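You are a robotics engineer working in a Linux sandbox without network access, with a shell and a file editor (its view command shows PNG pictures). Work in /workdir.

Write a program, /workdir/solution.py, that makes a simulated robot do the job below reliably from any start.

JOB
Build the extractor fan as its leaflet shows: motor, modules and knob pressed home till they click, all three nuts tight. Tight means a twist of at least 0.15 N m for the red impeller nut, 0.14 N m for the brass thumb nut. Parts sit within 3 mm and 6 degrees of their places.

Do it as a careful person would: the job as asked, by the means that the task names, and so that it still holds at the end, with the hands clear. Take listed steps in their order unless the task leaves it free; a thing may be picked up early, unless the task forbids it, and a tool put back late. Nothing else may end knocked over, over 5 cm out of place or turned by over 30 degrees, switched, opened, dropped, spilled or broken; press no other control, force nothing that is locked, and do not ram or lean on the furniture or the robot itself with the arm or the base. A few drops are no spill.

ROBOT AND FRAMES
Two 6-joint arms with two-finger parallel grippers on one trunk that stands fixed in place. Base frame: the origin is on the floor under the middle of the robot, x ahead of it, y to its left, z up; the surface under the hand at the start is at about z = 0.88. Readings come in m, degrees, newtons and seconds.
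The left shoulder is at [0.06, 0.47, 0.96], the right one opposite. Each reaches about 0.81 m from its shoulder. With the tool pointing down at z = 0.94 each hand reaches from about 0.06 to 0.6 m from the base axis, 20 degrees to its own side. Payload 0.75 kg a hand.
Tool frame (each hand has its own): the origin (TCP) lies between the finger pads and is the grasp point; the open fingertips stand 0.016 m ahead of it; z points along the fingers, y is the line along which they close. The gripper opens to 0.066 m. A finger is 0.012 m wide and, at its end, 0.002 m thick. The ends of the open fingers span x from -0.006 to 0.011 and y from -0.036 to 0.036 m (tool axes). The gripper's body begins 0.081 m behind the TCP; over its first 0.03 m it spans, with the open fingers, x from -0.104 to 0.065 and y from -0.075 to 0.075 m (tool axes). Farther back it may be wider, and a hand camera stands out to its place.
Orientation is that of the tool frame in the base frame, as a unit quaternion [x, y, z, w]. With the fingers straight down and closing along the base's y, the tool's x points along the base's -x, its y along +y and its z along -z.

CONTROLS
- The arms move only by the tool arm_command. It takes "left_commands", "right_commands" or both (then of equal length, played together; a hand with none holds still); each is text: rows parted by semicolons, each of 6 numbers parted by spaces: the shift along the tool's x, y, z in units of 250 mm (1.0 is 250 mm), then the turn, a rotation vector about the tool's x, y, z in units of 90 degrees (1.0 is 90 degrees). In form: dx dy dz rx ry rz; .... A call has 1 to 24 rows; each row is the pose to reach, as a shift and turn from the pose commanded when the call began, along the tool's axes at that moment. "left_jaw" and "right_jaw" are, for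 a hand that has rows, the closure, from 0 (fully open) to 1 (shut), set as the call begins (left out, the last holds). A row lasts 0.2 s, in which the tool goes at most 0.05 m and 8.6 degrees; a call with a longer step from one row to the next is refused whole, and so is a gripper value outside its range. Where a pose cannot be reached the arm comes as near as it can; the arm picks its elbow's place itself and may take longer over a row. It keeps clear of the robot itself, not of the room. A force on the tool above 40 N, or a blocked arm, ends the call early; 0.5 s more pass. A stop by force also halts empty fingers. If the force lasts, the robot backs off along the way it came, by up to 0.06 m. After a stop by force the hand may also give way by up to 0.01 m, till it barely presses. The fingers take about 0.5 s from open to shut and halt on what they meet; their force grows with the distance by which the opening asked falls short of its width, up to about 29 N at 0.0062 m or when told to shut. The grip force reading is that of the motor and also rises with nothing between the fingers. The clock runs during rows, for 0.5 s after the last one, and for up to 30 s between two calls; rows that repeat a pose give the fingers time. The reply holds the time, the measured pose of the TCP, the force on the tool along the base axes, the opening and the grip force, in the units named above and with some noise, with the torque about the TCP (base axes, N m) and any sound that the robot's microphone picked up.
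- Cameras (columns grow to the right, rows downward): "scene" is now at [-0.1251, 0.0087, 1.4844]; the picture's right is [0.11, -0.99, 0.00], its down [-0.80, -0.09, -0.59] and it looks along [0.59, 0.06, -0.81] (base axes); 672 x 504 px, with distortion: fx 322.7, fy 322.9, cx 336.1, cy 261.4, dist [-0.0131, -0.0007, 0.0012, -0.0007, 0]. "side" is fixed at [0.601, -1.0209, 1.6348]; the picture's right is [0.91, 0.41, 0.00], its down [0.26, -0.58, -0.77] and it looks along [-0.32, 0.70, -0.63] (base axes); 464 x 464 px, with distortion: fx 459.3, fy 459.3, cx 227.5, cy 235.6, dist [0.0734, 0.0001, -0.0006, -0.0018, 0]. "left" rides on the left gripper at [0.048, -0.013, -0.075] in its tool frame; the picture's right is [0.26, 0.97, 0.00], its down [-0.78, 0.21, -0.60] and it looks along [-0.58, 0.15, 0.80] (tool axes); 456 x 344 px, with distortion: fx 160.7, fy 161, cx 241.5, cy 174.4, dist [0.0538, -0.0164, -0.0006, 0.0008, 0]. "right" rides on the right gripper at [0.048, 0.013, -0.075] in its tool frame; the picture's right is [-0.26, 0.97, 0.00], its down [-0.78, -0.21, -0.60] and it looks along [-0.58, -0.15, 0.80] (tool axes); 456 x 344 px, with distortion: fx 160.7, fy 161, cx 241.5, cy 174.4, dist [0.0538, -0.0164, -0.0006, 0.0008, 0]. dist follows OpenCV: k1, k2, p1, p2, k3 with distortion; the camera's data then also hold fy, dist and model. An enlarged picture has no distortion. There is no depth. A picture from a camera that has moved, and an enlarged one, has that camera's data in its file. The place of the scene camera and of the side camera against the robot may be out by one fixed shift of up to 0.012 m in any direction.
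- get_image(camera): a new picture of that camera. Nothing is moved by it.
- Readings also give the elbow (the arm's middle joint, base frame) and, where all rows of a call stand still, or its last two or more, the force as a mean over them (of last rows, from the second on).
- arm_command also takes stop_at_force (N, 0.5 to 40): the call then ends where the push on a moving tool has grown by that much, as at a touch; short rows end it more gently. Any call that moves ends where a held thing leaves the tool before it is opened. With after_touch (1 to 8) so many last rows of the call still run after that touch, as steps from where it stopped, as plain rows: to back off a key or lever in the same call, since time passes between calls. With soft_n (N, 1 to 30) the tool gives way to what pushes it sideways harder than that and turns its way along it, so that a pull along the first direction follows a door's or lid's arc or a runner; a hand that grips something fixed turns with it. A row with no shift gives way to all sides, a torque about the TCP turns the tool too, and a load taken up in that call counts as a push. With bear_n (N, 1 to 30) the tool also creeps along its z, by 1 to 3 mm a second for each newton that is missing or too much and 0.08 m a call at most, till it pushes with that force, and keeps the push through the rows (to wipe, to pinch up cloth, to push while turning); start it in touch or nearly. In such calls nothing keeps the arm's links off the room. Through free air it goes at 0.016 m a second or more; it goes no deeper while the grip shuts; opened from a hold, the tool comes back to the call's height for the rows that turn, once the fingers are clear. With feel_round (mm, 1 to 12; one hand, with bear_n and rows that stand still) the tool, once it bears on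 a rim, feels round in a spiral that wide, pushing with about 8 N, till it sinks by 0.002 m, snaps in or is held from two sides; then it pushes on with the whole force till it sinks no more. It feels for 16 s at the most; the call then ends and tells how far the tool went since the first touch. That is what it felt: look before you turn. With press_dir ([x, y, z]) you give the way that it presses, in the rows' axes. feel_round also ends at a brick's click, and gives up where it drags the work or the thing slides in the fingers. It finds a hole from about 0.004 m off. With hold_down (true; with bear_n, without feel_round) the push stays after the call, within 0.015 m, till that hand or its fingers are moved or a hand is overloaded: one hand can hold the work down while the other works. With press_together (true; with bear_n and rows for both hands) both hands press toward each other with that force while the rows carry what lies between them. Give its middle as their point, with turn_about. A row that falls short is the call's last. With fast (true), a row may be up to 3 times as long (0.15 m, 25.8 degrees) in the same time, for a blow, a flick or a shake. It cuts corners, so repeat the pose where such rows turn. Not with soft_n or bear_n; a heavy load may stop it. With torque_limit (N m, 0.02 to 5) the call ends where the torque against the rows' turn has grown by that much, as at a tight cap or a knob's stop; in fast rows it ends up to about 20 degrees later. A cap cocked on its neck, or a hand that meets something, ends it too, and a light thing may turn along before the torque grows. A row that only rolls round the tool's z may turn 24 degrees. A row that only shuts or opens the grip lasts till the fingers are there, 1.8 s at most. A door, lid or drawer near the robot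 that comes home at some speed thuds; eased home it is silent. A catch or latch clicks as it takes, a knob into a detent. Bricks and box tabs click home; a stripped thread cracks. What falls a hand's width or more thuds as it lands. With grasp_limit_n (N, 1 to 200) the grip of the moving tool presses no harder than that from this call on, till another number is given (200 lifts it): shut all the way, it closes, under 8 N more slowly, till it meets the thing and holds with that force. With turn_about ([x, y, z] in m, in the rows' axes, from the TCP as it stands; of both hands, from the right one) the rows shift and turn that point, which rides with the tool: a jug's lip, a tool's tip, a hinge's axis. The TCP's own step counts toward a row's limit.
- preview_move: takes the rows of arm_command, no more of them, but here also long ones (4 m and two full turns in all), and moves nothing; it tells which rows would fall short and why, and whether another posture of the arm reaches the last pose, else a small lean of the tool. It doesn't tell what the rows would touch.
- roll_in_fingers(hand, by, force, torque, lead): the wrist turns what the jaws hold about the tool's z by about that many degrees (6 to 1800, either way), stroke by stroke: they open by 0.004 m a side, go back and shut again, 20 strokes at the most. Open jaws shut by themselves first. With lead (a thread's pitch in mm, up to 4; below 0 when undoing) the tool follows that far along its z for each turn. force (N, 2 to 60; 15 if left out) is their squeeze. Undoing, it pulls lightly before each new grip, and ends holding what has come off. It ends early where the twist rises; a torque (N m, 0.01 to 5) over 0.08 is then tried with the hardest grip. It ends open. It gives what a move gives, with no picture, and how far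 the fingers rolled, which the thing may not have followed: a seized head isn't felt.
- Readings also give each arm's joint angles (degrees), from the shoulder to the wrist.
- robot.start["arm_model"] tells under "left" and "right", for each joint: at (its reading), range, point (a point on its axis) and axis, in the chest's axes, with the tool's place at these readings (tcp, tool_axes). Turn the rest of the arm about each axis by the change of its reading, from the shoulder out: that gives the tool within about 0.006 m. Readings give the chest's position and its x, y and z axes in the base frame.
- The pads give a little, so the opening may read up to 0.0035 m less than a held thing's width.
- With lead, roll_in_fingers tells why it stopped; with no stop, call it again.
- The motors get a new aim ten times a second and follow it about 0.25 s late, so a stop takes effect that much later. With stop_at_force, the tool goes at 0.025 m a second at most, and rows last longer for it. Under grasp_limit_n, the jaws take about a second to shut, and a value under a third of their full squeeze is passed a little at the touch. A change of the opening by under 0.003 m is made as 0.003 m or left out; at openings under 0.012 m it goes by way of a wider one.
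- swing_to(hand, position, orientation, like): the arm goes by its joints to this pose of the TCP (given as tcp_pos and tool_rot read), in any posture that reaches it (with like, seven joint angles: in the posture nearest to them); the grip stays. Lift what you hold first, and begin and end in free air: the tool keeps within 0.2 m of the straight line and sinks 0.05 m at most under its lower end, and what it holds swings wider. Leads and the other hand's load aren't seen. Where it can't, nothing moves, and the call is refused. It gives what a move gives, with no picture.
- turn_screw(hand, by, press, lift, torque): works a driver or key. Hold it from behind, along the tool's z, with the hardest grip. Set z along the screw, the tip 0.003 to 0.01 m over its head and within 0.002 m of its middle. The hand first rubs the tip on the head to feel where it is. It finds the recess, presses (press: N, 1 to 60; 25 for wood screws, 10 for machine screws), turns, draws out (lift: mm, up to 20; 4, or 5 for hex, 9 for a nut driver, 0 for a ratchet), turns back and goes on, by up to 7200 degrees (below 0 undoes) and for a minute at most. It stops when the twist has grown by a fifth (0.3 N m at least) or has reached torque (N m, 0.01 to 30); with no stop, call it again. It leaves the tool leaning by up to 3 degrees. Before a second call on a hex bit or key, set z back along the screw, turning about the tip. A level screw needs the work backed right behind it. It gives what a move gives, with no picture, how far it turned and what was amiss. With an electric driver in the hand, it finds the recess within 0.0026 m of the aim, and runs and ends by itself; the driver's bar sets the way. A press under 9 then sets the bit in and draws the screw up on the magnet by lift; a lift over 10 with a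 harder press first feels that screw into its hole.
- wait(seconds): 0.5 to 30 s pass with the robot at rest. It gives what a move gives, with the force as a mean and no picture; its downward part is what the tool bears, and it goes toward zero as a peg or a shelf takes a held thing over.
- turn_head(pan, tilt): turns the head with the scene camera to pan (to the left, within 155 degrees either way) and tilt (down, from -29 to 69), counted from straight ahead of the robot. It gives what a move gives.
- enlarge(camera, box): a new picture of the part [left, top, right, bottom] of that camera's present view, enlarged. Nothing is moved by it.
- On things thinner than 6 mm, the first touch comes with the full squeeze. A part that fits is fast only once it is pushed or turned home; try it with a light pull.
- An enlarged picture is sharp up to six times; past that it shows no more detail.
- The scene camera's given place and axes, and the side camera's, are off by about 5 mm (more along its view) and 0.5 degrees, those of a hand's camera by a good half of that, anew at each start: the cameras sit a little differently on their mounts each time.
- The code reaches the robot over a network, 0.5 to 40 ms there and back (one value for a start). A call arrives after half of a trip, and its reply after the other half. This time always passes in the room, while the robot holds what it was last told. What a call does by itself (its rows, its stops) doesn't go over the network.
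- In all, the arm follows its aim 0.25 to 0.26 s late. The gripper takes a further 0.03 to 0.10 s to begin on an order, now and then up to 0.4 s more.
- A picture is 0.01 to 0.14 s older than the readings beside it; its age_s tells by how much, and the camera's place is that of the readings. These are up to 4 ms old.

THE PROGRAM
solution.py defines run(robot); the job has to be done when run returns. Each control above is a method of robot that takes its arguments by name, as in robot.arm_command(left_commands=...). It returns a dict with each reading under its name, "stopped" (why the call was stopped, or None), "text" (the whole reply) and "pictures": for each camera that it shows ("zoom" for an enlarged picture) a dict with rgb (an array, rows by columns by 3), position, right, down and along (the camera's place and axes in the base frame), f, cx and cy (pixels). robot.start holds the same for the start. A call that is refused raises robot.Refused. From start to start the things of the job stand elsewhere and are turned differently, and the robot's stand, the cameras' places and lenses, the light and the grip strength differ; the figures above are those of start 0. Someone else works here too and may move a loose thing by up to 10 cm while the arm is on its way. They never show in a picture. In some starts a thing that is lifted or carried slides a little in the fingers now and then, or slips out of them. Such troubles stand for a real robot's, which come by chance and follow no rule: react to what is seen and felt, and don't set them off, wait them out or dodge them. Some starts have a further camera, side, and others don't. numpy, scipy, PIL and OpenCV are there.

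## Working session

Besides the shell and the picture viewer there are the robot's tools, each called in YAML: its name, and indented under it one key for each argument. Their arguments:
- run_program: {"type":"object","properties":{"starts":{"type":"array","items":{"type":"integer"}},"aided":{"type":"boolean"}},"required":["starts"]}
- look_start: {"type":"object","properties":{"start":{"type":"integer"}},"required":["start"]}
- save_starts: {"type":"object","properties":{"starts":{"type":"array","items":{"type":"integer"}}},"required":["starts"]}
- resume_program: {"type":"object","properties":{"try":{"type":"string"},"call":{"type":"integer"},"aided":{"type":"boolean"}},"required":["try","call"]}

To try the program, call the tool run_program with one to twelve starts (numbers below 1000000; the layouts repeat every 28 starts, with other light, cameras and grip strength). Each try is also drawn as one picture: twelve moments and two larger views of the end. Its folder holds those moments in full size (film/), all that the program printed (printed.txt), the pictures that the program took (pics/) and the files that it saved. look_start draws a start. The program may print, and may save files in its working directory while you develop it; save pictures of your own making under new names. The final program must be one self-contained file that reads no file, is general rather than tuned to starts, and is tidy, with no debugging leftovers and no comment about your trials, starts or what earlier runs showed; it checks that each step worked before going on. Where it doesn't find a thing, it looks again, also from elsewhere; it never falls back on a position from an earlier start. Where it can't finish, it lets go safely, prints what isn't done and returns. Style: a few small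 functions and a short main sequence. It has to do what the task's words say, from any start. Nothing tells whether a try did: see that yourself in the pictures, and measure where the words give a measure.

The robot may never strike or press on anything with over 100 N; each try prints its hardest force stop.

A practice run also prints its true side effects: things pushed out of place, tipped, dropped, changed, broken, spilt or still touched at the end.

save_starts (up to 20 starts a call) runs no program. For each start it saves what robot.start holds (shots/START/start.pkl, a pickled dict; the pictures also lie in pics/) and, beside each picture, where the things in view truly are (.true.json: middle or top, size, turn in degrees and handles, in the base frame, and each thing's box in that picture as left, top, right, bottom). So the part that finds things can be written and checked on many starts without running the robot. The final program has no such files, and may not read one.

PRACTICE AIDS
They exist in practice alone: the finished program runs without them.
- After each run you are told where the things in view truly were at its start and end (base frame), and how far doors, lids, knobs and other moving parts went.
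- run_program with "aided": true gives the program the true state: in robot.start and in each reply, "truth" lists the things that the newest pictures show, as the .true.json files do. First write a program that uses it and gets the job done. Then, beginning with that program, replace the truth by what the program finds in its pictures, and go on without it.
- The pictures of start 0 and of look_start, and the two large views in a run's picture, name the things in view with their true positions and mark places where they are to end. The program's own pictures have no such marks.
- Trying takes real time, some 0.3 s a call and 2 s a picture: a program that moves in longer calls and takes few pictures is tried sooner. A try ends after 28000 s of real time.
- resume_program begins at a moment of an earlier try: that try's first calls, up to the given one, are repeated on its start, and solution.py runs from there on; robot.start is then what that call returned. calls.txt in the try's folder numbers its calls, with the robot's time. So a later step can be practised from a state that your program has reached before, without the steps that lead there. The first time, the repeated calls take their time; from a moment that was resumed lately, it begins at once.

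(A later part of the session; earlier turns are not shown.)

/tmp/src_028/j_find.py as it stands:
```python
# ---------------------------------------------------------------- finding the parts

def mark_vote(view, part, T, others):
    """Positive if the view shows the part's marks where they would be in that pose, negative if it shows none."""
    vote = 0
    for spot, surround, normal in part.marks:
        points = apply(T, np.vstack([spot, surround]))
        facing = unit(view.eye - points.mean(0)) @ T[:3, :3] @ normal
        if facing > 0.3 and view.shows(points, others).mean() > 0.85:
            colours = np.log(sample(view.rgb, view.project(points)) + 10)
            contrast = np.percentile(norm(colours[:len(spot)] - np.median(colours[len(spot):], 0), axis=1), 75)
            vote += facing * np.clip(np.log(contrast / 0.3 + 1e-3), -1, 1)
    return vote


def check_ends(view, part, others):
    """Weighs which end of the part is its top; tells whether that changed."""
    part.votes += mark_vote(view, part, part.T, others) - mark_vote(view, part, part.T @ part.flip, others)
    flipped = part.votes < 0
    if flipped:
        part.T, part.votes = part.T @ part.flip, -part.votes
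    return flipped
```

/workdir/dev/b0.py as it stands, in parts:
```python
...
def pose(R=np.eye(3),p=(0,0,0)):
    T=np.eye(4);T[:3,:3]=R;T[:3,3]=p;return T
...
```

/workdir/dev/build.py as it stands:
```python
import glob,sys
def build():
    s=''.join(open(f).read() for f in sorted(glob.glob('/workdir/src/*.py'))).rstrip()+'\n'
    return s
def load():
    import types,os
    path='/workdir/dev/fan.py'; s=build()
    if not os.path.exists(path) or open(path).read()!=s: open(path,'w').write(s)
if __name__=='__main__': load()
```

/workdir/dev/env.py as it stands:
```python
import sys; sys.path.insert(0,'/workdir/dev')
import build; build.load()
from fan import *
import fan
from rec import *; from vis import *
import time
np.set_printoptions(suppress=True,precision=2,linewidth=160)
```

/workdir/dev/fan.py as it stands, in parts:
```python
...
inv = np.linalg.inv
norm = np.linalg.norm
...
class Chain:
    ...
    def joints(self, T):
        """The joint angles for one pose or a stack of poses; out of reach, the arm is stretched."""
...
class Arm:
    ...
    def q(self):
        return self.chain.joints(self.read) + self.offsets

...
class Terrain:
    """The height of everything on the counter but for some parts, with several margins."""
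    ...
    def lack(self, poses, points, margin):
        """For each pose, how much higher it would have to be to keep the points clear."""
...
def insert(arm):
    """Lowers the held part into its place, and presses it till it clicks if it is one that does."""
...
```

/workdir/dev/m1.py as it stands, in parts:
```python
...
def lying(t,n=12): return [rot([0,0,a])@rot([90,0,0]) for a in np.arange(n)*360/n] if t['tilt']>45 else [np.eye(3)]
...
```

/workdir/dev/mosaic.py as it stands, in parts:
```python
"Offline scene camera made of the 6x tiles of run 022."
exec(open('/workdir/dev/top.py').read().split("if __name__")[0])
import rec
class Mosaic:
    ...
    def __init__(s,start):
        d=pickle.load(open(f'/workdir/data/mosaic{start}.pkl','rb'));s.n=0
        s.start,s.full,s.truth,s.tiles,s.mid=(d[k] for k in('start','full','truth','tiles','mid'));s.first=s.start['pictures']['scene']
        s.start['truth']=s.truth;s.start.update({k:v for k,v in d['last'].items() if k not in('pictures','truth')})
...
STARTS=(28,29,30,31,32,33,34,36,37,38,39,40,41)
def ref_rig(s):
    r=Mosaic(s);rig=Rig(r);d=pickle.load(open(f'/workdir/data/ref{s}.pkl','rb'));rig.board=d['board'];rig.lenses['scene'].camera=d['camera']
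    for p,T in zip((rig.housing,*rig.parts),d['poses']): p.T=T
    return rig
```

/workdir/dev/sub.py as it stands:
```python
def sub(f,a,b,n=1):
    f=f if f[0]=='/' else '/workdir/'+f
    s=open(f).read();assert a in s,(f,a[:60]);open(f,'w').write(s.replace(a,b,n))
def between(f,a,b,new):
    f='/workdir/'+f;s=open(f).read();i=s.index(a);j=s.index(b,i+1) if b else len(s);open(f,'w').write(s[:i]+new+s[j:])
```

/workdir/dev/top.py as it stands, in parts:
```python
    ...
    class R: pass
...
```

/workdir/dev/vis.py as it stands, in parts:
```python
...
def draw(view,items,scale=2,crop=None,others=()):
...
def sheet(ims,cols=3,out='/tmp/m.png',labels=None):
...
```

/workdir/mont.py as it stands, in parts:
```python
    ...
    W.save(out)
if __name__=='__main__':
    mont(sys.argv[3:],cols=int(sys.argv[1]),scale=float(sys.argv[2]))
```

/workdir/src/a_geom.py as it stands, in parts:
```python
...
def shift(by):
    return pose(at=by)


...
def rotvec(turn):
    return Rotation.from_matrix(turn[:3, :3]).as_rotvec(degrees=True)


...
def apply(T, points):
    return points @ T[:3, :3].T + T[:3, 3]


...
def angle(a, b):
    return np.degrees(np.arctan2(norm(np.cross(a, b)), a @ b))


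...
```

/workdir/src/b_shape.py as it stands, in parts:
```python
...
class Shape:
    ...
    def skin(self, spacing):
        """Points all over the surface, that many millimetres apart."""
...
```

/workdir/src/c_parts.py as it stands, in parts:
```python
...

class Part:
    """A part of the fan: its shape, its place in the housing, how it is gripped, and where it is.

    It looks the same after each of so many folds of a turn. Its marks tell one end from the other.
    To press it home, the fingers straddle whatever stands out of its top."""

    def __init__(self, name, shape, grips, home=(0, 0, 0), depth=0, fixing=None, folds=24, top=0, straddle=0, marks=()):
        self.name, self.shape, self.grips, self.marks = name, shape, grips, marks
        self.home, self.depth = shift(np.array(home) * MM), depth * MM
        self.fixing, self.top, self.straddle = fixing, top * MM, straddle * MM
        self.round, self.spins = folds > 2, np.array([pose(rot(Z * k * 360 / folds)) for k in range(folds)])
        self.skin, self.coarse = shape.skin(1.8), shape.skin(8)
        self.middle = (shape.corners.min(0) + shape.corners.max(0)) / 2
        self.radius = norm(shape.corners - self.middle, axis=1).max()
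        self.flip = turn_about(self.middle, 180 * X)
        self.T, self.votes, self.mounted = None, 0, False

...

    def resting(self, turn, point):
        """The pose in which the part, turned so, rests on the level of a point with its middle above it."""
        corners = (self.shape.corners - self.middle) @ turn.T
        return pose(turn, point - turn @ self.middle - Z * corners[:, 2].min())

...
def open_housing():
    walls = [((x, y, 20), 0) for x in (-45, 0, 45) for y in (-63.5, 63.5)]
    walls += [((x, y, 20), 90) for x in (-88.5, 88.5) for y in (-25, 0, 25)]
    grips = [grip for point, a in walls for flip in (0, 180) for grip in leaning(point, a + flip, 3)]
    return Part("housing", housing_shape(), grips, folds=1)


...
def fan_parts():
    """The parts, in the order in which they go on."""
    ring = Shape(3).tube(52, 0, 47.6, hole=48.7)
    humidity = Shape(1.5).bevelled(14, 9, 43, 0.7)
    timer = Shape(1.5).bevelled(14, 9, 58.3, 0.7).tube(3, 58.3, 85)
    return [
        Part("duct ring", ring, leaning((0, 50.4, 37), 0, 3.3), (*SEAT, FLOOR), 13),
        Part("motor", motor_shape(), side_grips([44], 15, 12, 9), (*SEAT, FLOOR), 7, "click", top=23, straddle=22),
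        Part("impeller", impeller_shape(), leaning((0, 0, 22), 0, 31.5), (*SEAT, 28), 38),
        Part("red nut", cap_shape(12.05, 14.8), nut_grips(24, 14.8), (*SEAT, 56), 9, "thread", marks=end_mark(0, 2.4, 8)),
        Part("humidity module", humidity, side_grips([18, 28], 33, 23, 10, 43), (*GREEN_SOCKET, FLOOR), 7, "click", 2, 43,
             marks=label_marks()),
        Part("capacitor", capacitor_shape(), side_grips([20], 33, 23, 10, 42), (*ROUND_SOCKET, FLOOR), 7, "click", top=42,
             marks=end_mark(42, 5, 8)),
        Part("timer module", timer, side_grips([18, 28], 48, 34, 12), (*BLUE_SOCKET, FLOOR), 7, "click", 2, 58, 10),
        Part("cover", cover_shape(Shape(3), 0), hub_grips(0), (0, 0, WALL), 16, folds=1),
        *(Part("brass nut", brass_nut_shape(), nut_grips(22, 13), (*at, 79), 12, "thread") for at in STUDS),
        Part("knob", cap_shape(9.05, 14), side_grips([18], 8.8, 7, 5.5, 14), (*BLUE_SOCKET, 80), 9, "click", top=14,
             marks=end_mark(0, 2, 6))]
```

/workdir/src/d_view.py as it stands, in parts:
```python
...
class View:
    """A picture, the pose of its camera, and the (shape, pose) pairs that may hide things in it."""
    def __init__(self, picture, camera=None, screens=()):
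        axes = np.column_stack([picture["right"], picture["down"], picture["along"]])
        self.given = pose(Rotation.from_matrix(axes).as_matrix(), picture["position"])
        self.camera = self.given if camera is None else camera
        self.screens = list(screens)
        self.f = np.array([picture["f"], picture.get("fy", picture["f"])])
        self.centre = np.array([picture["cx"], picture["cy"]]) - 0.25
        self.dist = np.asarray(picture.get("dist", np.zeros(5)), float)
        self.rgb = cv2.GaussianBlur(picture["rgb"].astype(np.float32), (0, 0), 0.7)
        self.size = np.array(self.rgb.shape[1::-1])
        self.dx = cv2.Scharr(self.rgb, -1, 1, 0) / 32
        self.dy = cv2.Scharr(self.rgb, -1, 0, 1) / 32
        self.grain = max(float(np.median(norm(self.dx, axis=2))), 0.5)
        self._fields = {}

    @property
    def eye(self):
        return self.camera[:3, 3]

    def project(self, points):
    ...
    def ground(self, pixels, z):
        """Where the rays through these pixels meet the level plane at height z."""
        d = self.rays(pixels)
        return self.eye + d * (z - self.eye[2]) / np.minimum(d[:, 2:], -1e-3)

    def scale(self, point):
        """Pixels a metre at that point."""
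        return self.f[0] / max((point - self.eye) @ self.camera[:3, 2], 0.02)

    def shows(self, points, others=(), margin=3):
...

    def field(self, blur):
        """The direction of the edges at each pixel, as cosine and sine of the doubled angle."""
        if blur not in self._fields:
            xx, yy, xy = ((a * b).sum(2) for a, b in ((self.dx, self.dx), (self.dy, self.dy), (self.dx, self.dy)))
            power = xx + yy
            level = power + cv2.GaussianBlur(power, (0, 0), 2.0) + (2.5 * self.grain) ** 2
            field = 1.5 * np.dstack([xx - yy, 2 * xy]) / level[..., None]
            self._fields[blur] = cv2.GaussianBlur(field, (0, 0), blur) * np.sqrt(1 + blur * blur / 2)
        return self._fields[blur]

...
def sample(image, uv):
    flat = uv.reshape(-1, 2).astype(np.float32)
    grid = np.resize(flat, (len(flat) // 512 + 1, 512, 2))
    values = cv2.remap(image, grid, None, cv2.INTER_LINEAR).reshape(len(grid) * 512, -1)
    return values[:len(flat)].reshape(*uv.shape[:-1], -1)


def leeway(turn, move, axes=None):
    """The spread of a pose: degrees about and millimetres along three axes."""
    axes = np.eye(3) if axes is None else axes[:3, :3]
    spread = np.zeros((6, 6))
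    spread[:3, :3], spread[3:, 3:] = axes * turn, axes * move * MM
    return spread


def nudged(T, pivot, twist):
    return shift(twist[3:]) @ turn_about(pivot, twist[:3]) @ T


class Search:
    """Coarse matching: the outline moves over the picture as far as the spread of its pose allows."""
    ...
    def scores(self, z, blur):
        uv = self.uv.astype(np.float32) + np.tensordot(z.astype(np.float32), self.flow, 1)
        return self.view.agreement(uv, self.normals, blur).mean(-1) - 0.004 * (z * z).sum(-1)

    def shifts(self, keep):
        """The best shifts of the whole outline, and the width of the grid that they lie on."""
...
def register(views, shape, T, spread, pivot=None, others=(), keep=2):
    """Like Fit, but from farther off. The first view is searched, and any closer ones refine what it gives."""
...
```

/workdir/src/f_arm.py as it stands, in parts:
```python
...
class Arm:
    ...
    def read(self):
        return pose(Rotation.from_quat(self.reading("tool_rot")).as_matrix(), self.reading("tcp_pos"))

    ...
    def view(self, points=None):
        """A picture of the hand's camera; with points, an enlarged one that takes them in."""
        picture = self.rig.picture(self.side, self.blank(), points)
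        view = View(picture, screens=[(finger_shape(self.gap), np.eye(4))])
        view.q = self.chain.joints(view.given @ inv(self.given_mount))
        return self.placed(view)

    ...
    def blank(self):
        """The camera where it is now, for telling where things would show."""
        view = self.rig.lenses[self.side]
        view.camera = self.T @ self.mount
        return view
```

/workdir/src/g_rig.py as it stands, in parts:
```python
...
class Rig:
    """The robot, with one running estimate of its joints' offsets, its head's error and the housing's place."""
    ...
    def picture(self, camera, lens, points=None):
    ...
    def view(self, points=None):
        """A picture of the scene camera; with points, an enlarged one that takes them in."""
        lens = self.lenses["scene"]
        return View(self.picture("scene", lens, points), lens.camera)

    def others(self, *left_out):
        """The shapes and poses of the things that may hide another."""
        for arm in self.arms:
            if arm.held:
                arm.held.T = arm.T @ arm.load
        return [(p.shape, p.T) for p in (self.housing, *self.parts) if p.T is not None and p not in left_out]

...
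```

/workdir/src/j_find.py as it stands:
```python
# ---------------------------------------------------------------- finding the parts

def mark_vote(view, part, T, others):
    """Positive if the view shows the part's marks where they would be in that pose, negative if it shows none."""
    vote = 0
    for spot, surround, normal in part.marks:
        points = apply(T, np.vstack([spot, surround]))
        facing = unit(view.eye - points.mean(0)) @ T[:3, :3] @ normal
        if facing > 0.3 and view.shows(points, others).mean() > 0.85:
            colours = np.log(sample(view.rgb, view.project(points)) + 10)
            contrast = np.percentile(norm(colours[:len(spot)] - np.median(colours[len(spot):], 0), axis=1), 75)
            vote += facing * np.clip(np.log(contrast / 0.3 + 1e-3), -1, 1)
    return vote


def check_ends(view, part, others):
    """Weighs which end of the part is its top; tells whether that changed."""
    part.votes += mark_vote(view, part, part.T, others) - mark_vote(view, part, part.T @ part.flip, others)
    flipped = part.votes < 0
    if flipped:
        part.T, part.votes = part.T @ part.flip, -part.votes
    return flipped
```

```bash
cd /workdir && python - <<'E'
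import sys;sys.path.insert(0,'/workdir/dev')
from sub import *
# colours and resting turns
sub('src/c_parts.py','''class Part:
    """A part of the fan: its shape, its place in the housing, how it is gripped, and where it is.
''','''# Colours against the board's, in logarithms: red over green, blue over green, brightness. Each with its spread.
COLOURS = {
    "white": ((-0.145, 0.25, 0.05), (0.04, 0.05, 0.3)), "grey": ((-0.145, 0.27, -0.57), (0.05, 0.07, 0.22)),
    "steel": ((-0.09, 0.2, -0.62), (0.08, 0.11, 0.32)), "black": ((-0.15, 0.29, -1.3), (0.07, 0.1, 0.32)),
    "red": ((0.9, 0.22, -0.25), (0.3, 0.2, 0.5)), "green": ((-0.62, -0.19, -0.4), (0.2, 0.15, 0.5)),
    "yellow": ((0, -0.68, 0), (0.07, 0.24, 0.45)), "blue": ((-0.55, 0.72, -0.4), (0.15, 0.2, 0.5)),
    "brass": ((0.13, -0.57, -0.45), (0.12, 0.24, 0.6))}


class Part:
    """A part of the fan: its shape, its place in the housing, how it is gripped, and where it is.
''')
sub('src/c_parts.py','''    def __init__(self, name, shape, grips, home=(0, 0, 0), depth=0, fixing=None, folds=24, top=0, straddle=0, marks=()):
        self.name, self.shape, self.grips, self.marks = name, shape, grips, marks
''','''    def __init__(self, name, colour, shape, grips, home=(0, 0, 0), depth=0, fixing=None, folds=24, top=0, straddle=0, marks=()):
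        self.name, self.colour, self.shape, self.grips, self.marks = name, COLOURS[colour], shape, grips, marks
''')
sub('src/c_parts.py','''    def resting(self, turn, point):''','''    def stances(self):
        """The ways in which it may be turned: upright, and if it is small, propped on an edge or lying."""
        spins = np.arange(0, 360 / 7, 13) if self.name == "impeller" else [0] if self.round else range(0, 360 // len(self.spins), 10)
        turns = [rot(Z * spin) for spin in spins]
        if self.radius < 0.05:
            turns += [rot(Z * a) @ rot(X * tilt) @ rot(Z * spin) for tilt, step in ((35, 40), (90, 15), (115, 30))
                      for a in range(0, 360, step) for spin in (0, 90)[:2 - self.round]]
        return turns

    def resting(self, turn, point):''')
for a,b in (('Part("housing", ','Part("housing", "white", '),('Part("duct ring", ','Part("duct ring", "grey", '),('Part("motor", ','Part("motor", "steel", '),('Part("impeller", ','Part("impeller", "black", '),('Part("red nut", ','Part("red nut", "red", '),('Part("humidity module", ','Part("humidity module", "green", '),('Part("capacitor", ','Part("capacitor", "yellow", '),('Part("timer module", ','Part("timer module", "blue", '),('Part("cover", ','Part("cover", "white", '),('Part("brass nut", ','Part("brass nut", "brass", '),('Part("knob", ','Part("knob", "blue", ')):
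    sub('src/c_parts.py',a,b,9)
sub('src/d_view.py','''        self._fields = {}
''','''        self.tint = None
        self._fields = {}
''')
sub('src/d_view.py','''    def field(self, blur):''','''    def tones(self, points):
        """The colours at some points, in logarithms: red over green, blue over green, brightness."""
        logs = np.log(sample(self.rgb, self.project(points)) + 8)
        return np.stack([logs[..., 0] - logs[..., 1], logs[..., 2] - logs[..., 1], logs.max(-1)], -1)

    def likeness(self, points, colour):
        """From 0 to 1, how well the colour at each point goes with that one."""
        return np.exp(-0.5 * (((self.tones(points) - self.tint - colour[0]) / colour[1]) ** 2).sum(-1))

    def field(self, blur):''')
sub('src/g_rig.py','''        return View(self.picture("scene", lens, points), lens.camera)
''','''        view = View(self.picture("scene", lens, points), lens.camera)
        view.tint = lens.tint
        return view
''')
sub('src/f_arm.py','''        view.q = self.chain.joints(view.given @ inv(self.given_mount))
''','''        view.q, view.tint = self.chain.joints(view.given @ inv(self.given_mount)), self.blank().tint
''')
E
python - <<'E'
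import sys;sys.path.insert(0,'/workdir/dev')
from sub import *
sub('src/j_find.py','''def mark_vote(''','''def grid(xs, ys, z=0):
    return np.stack(np.broadcast_arrays(xs[:, None], ys, z), -1)


STEP = 3 * MM
SPOTS = grid(np.arange(-0.15, 0.21, STEP), np.arange(-0.44, 0.5, STEP))


def take_tint(rig, lens, view):
    """Notes the board's colour as a camera shows it."""
    points = apply(rig.board, grid(np.linspace(-0.1, 0.1, 30), np.linspace(-0.36, 0.36, 90), MM).reshape(-1, 3))
    tones = view.tones(points[view.shows(points, rig.others())])
    warmth = tones[:, 0] - tones[:, 1]
    lens.tint = np.median(tones[warmth > np.percentile(warmth, 90) - 0.15], 0)


def find_board(rig):
    """Finds the wooden board as a warm-coloured oblong, and then by its edges. Tells whether it is there."""
    view, cell, guesses = rig.view(), 5 * MM, []
    for yaw in range(-12, 13, 3):
        points = grid(np.arange(0.05, 0.8, cell), np.arange(-0.9, 0.8, cell), BOARD) @ rot(Z * yaw).T
        tones = view.tones(points)
        warm = np.clip(tones[..., 0] - tones[..., 1], 0.2, 0.5)
        contrast = ndimage.uniform_filter(warm, (44, 152)) - ndimage.uniform_filter(warm, (56, 168))
        k = np.unravel_index(contrast.argmax(), contrast.shape)
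        guesses.append((contrast[k], pose(rot(Z * yaw), points[k])))
    T = max(guesses, key=lambda guess: guess[0])[1]
    fit = register([view], BOARD_SHAPE, T, leeway(1.5 * Z, np.array([6, 12, 0])), keep=4)
    rig.board, rig.fit = fit.T, fit
    take_tint(rig, rig.lenses["scene"], view)
    return fit.score > 0.3


def patches(rig, views, part):
    """Points where the views show a patch of the part's colour and size, the best ones first."""
    points = apply(rig.board, SPOTS + min(part.middle[2], 0.03) * Z)
    share = np.zeros(points.shape[:2])
    for view in views:
        like = view.likeness(points, part.colour)
        likely = like > 0.15
        if likely.any():
            floor = view.ground(view.project(points[likely]), BOARD + 5 * MM)
            share[likely] = np.maximum(share[likely], like[likely] * view.shows(floor, hiding(rig, part)))
    width = 0.45 * part.radius / STEP
    patch = ndimage.gaussian_filter(share, width, mode="nearest") - ndimage.gaussian_filter(share, 2 * width, mode="nearest")
    peaks = (patch == ndimage.maximum_filter(patch, int(3 * width))) & (patch > 0.02)
    return points[peaks][np.argsort(-patch[peaks])]


def hiding(rig, part, T=None):
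    """What may hide a part at T. The housing takes along what is mounted on it."""
    riding = rig.mounted if part is rig.housing else []
    return rig.others(part, *riding) + [(each.shape, T @ each.home) for each in riding if T is not None]


def surroundings(part, centre, room):
    return centre + (part.radius + room) * np.vstack([np.eye(3), -np.eye(3)])


def colour_match(view, part, T, others):
    """How much of the part's surface in that pose shows its colour."""
    points = apply(T, part.skin[::len(part.skin) // 400 + 1])
    seen = view.shows(points, others)
    return view.likeness(points, part.colour)[seen].sum() / (seen.sum() + 0.1 * len(seen))


def grounded(terrain, view, part, T):
    """The pose moved along the camera's line of sight till it rests on what is there."""
    ray = apply(T, part.middle) - view.eye
    poses = np.array([shift(ray / ray[2] * rise * MM) @ T for rise in range(-25, 90)])
    return poses[np.argmax(terrain.lack(poses, part.coarse, TIGHT) < 0.5 * MM)]


def recognise(rig, view, part, point):
    """The pose near a point that explains the view best, however the part stands or lies, and how well it does."""
    terrain, guesses = Terrain(rig, part, *(rig.mounted if part is rig.housing else ())), []
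    wide = leeway(0, np.array([1, 1, 0]) * min(0.3 * part.radius / MM, 25))
    for turn in part.stances():
        T = pose(turn, point - turn @ part.middle)
        T = shift((point - view.eye) * (BOARD - apply(T, part.shape.corners)[:, 2].min()) / (point - view.eye)[2]) @ T
        search = Search(view, part.shape, T, wide, point, hiding(rig, part, T))
        if len(search.uv) > 10:
            z, step = search.shifts(1)
            T = nudged(T, point, wide @ (z[0] @ search.basis))
            guesses.append((search.scores(z, 0.6 * step + 0.4)[0] + colour_match(view, part, T, ()), T))
    best = (0, None)
    for _, T in sorted(guesses, key=lambda guess: -guess[0])[:6]:
        level = 0 if part is rig.housing else 8 if part.radius < 0.05 else 3
        for spread in (leeway(np.array([level, level, 6]), np.array([1, 1, 0.2]) * (2 + 0.03 * part.radius / MM)), leeway(1, 1.5)):
            T = grounded(terrain, view, part, T)
            fit = register([view], part.shape, T, spread, others=hiding(rig, part, T), keep=1)
            T = fit.T
        colour = colour_match(view, part, T, hiding(rig, part, T))
        if fit.score * np.sqrt(colour) > best[0]:
            best = fit.score * np.sqrt(colour), T, fit.score, colour
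    return best


def mark_vote(''')
E
cat > /tmp/det.py <<'E'
exec(open('/workdir/dev/mosaic.py').read())
for s in STARTS:
    rig=Rig(Mosaic(s));ok=find_board(rig);R=ref_rig(s)
    b=R.lenses['scene'].camera@inv(rig.lenses['scene'].camera)@rig.board
    print(s,ok,'%.2f'%rig.fit.score,off(R.board,b),rig.lenses['scene'].tint)
E
python /tmp/det.py
```

```text
28 True 0.36 [-71.1   1.4   2.7] mm [ 0.   0.2 -0. ] deg [ 0.26 -0.36  4.99]
29 True 0.56 [-1.5  5.7  2.8] mm [-0.2 -0.   0.1] deg [ 0.2  -0.25  4.96]
30 True 0.59 [ 2.  -0.8 -2.4] mm [-0.1 -0.2 -0. ] deg [ 0.25 -0.34  5.02]
31 True 0.63 [ 4.3 -4.4 -5.7] mm [ 0.4 -0.2  0.4] deg [ 0.21 -0.35  5.16]
32 True 0.53 [-4.2  3.7  5.5] mm [ 0.2 -0.1 -0. ] deg [ 0.22 -0.32  4.92]
33 True 0.50 [-5.   6.1  9.9] mm [ 0.1 -0.3 -0.1] deg [ 0.24 -0.33  4.9 ]
34 True 0.40 [-49.6   2.1   0.3] mm [-0.2  0.1 -0.5] deg [ 0.24 -0.38  5.  ]
36 True 0.56 [ 2.  -0.6 -2.8] mm [-0.1  0.1 -0.1] deg [ 0.22 -0.38  5.15]
37 True 0.34 [-54.8  12.5  12.9] mm [-0.3  0.1 -1. ] deg [ 0.28 -0.38  4.8 ]
38 True 0.61 [ 0.1 -1.  -0.9] mm [0.3 0.6 0.2] deg [ 0.21 -0.33  4.99]
39 True 0.51 [-9.6 -6.7 11.4] mm [-0.1  0.1 -0.4] deg [ 0.22 -0.36  4.91]
40 True 0.36 [-67.9   3.2   3.8] mm [-0.1  0.3  0.3] deg [ 0.26 -0.36  4.99]
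41 True 0.54 [-2.5  3.5  4.1] mm [-0.1  0.  -0. ] deg [ 0.23 -0.32  4.97]
```

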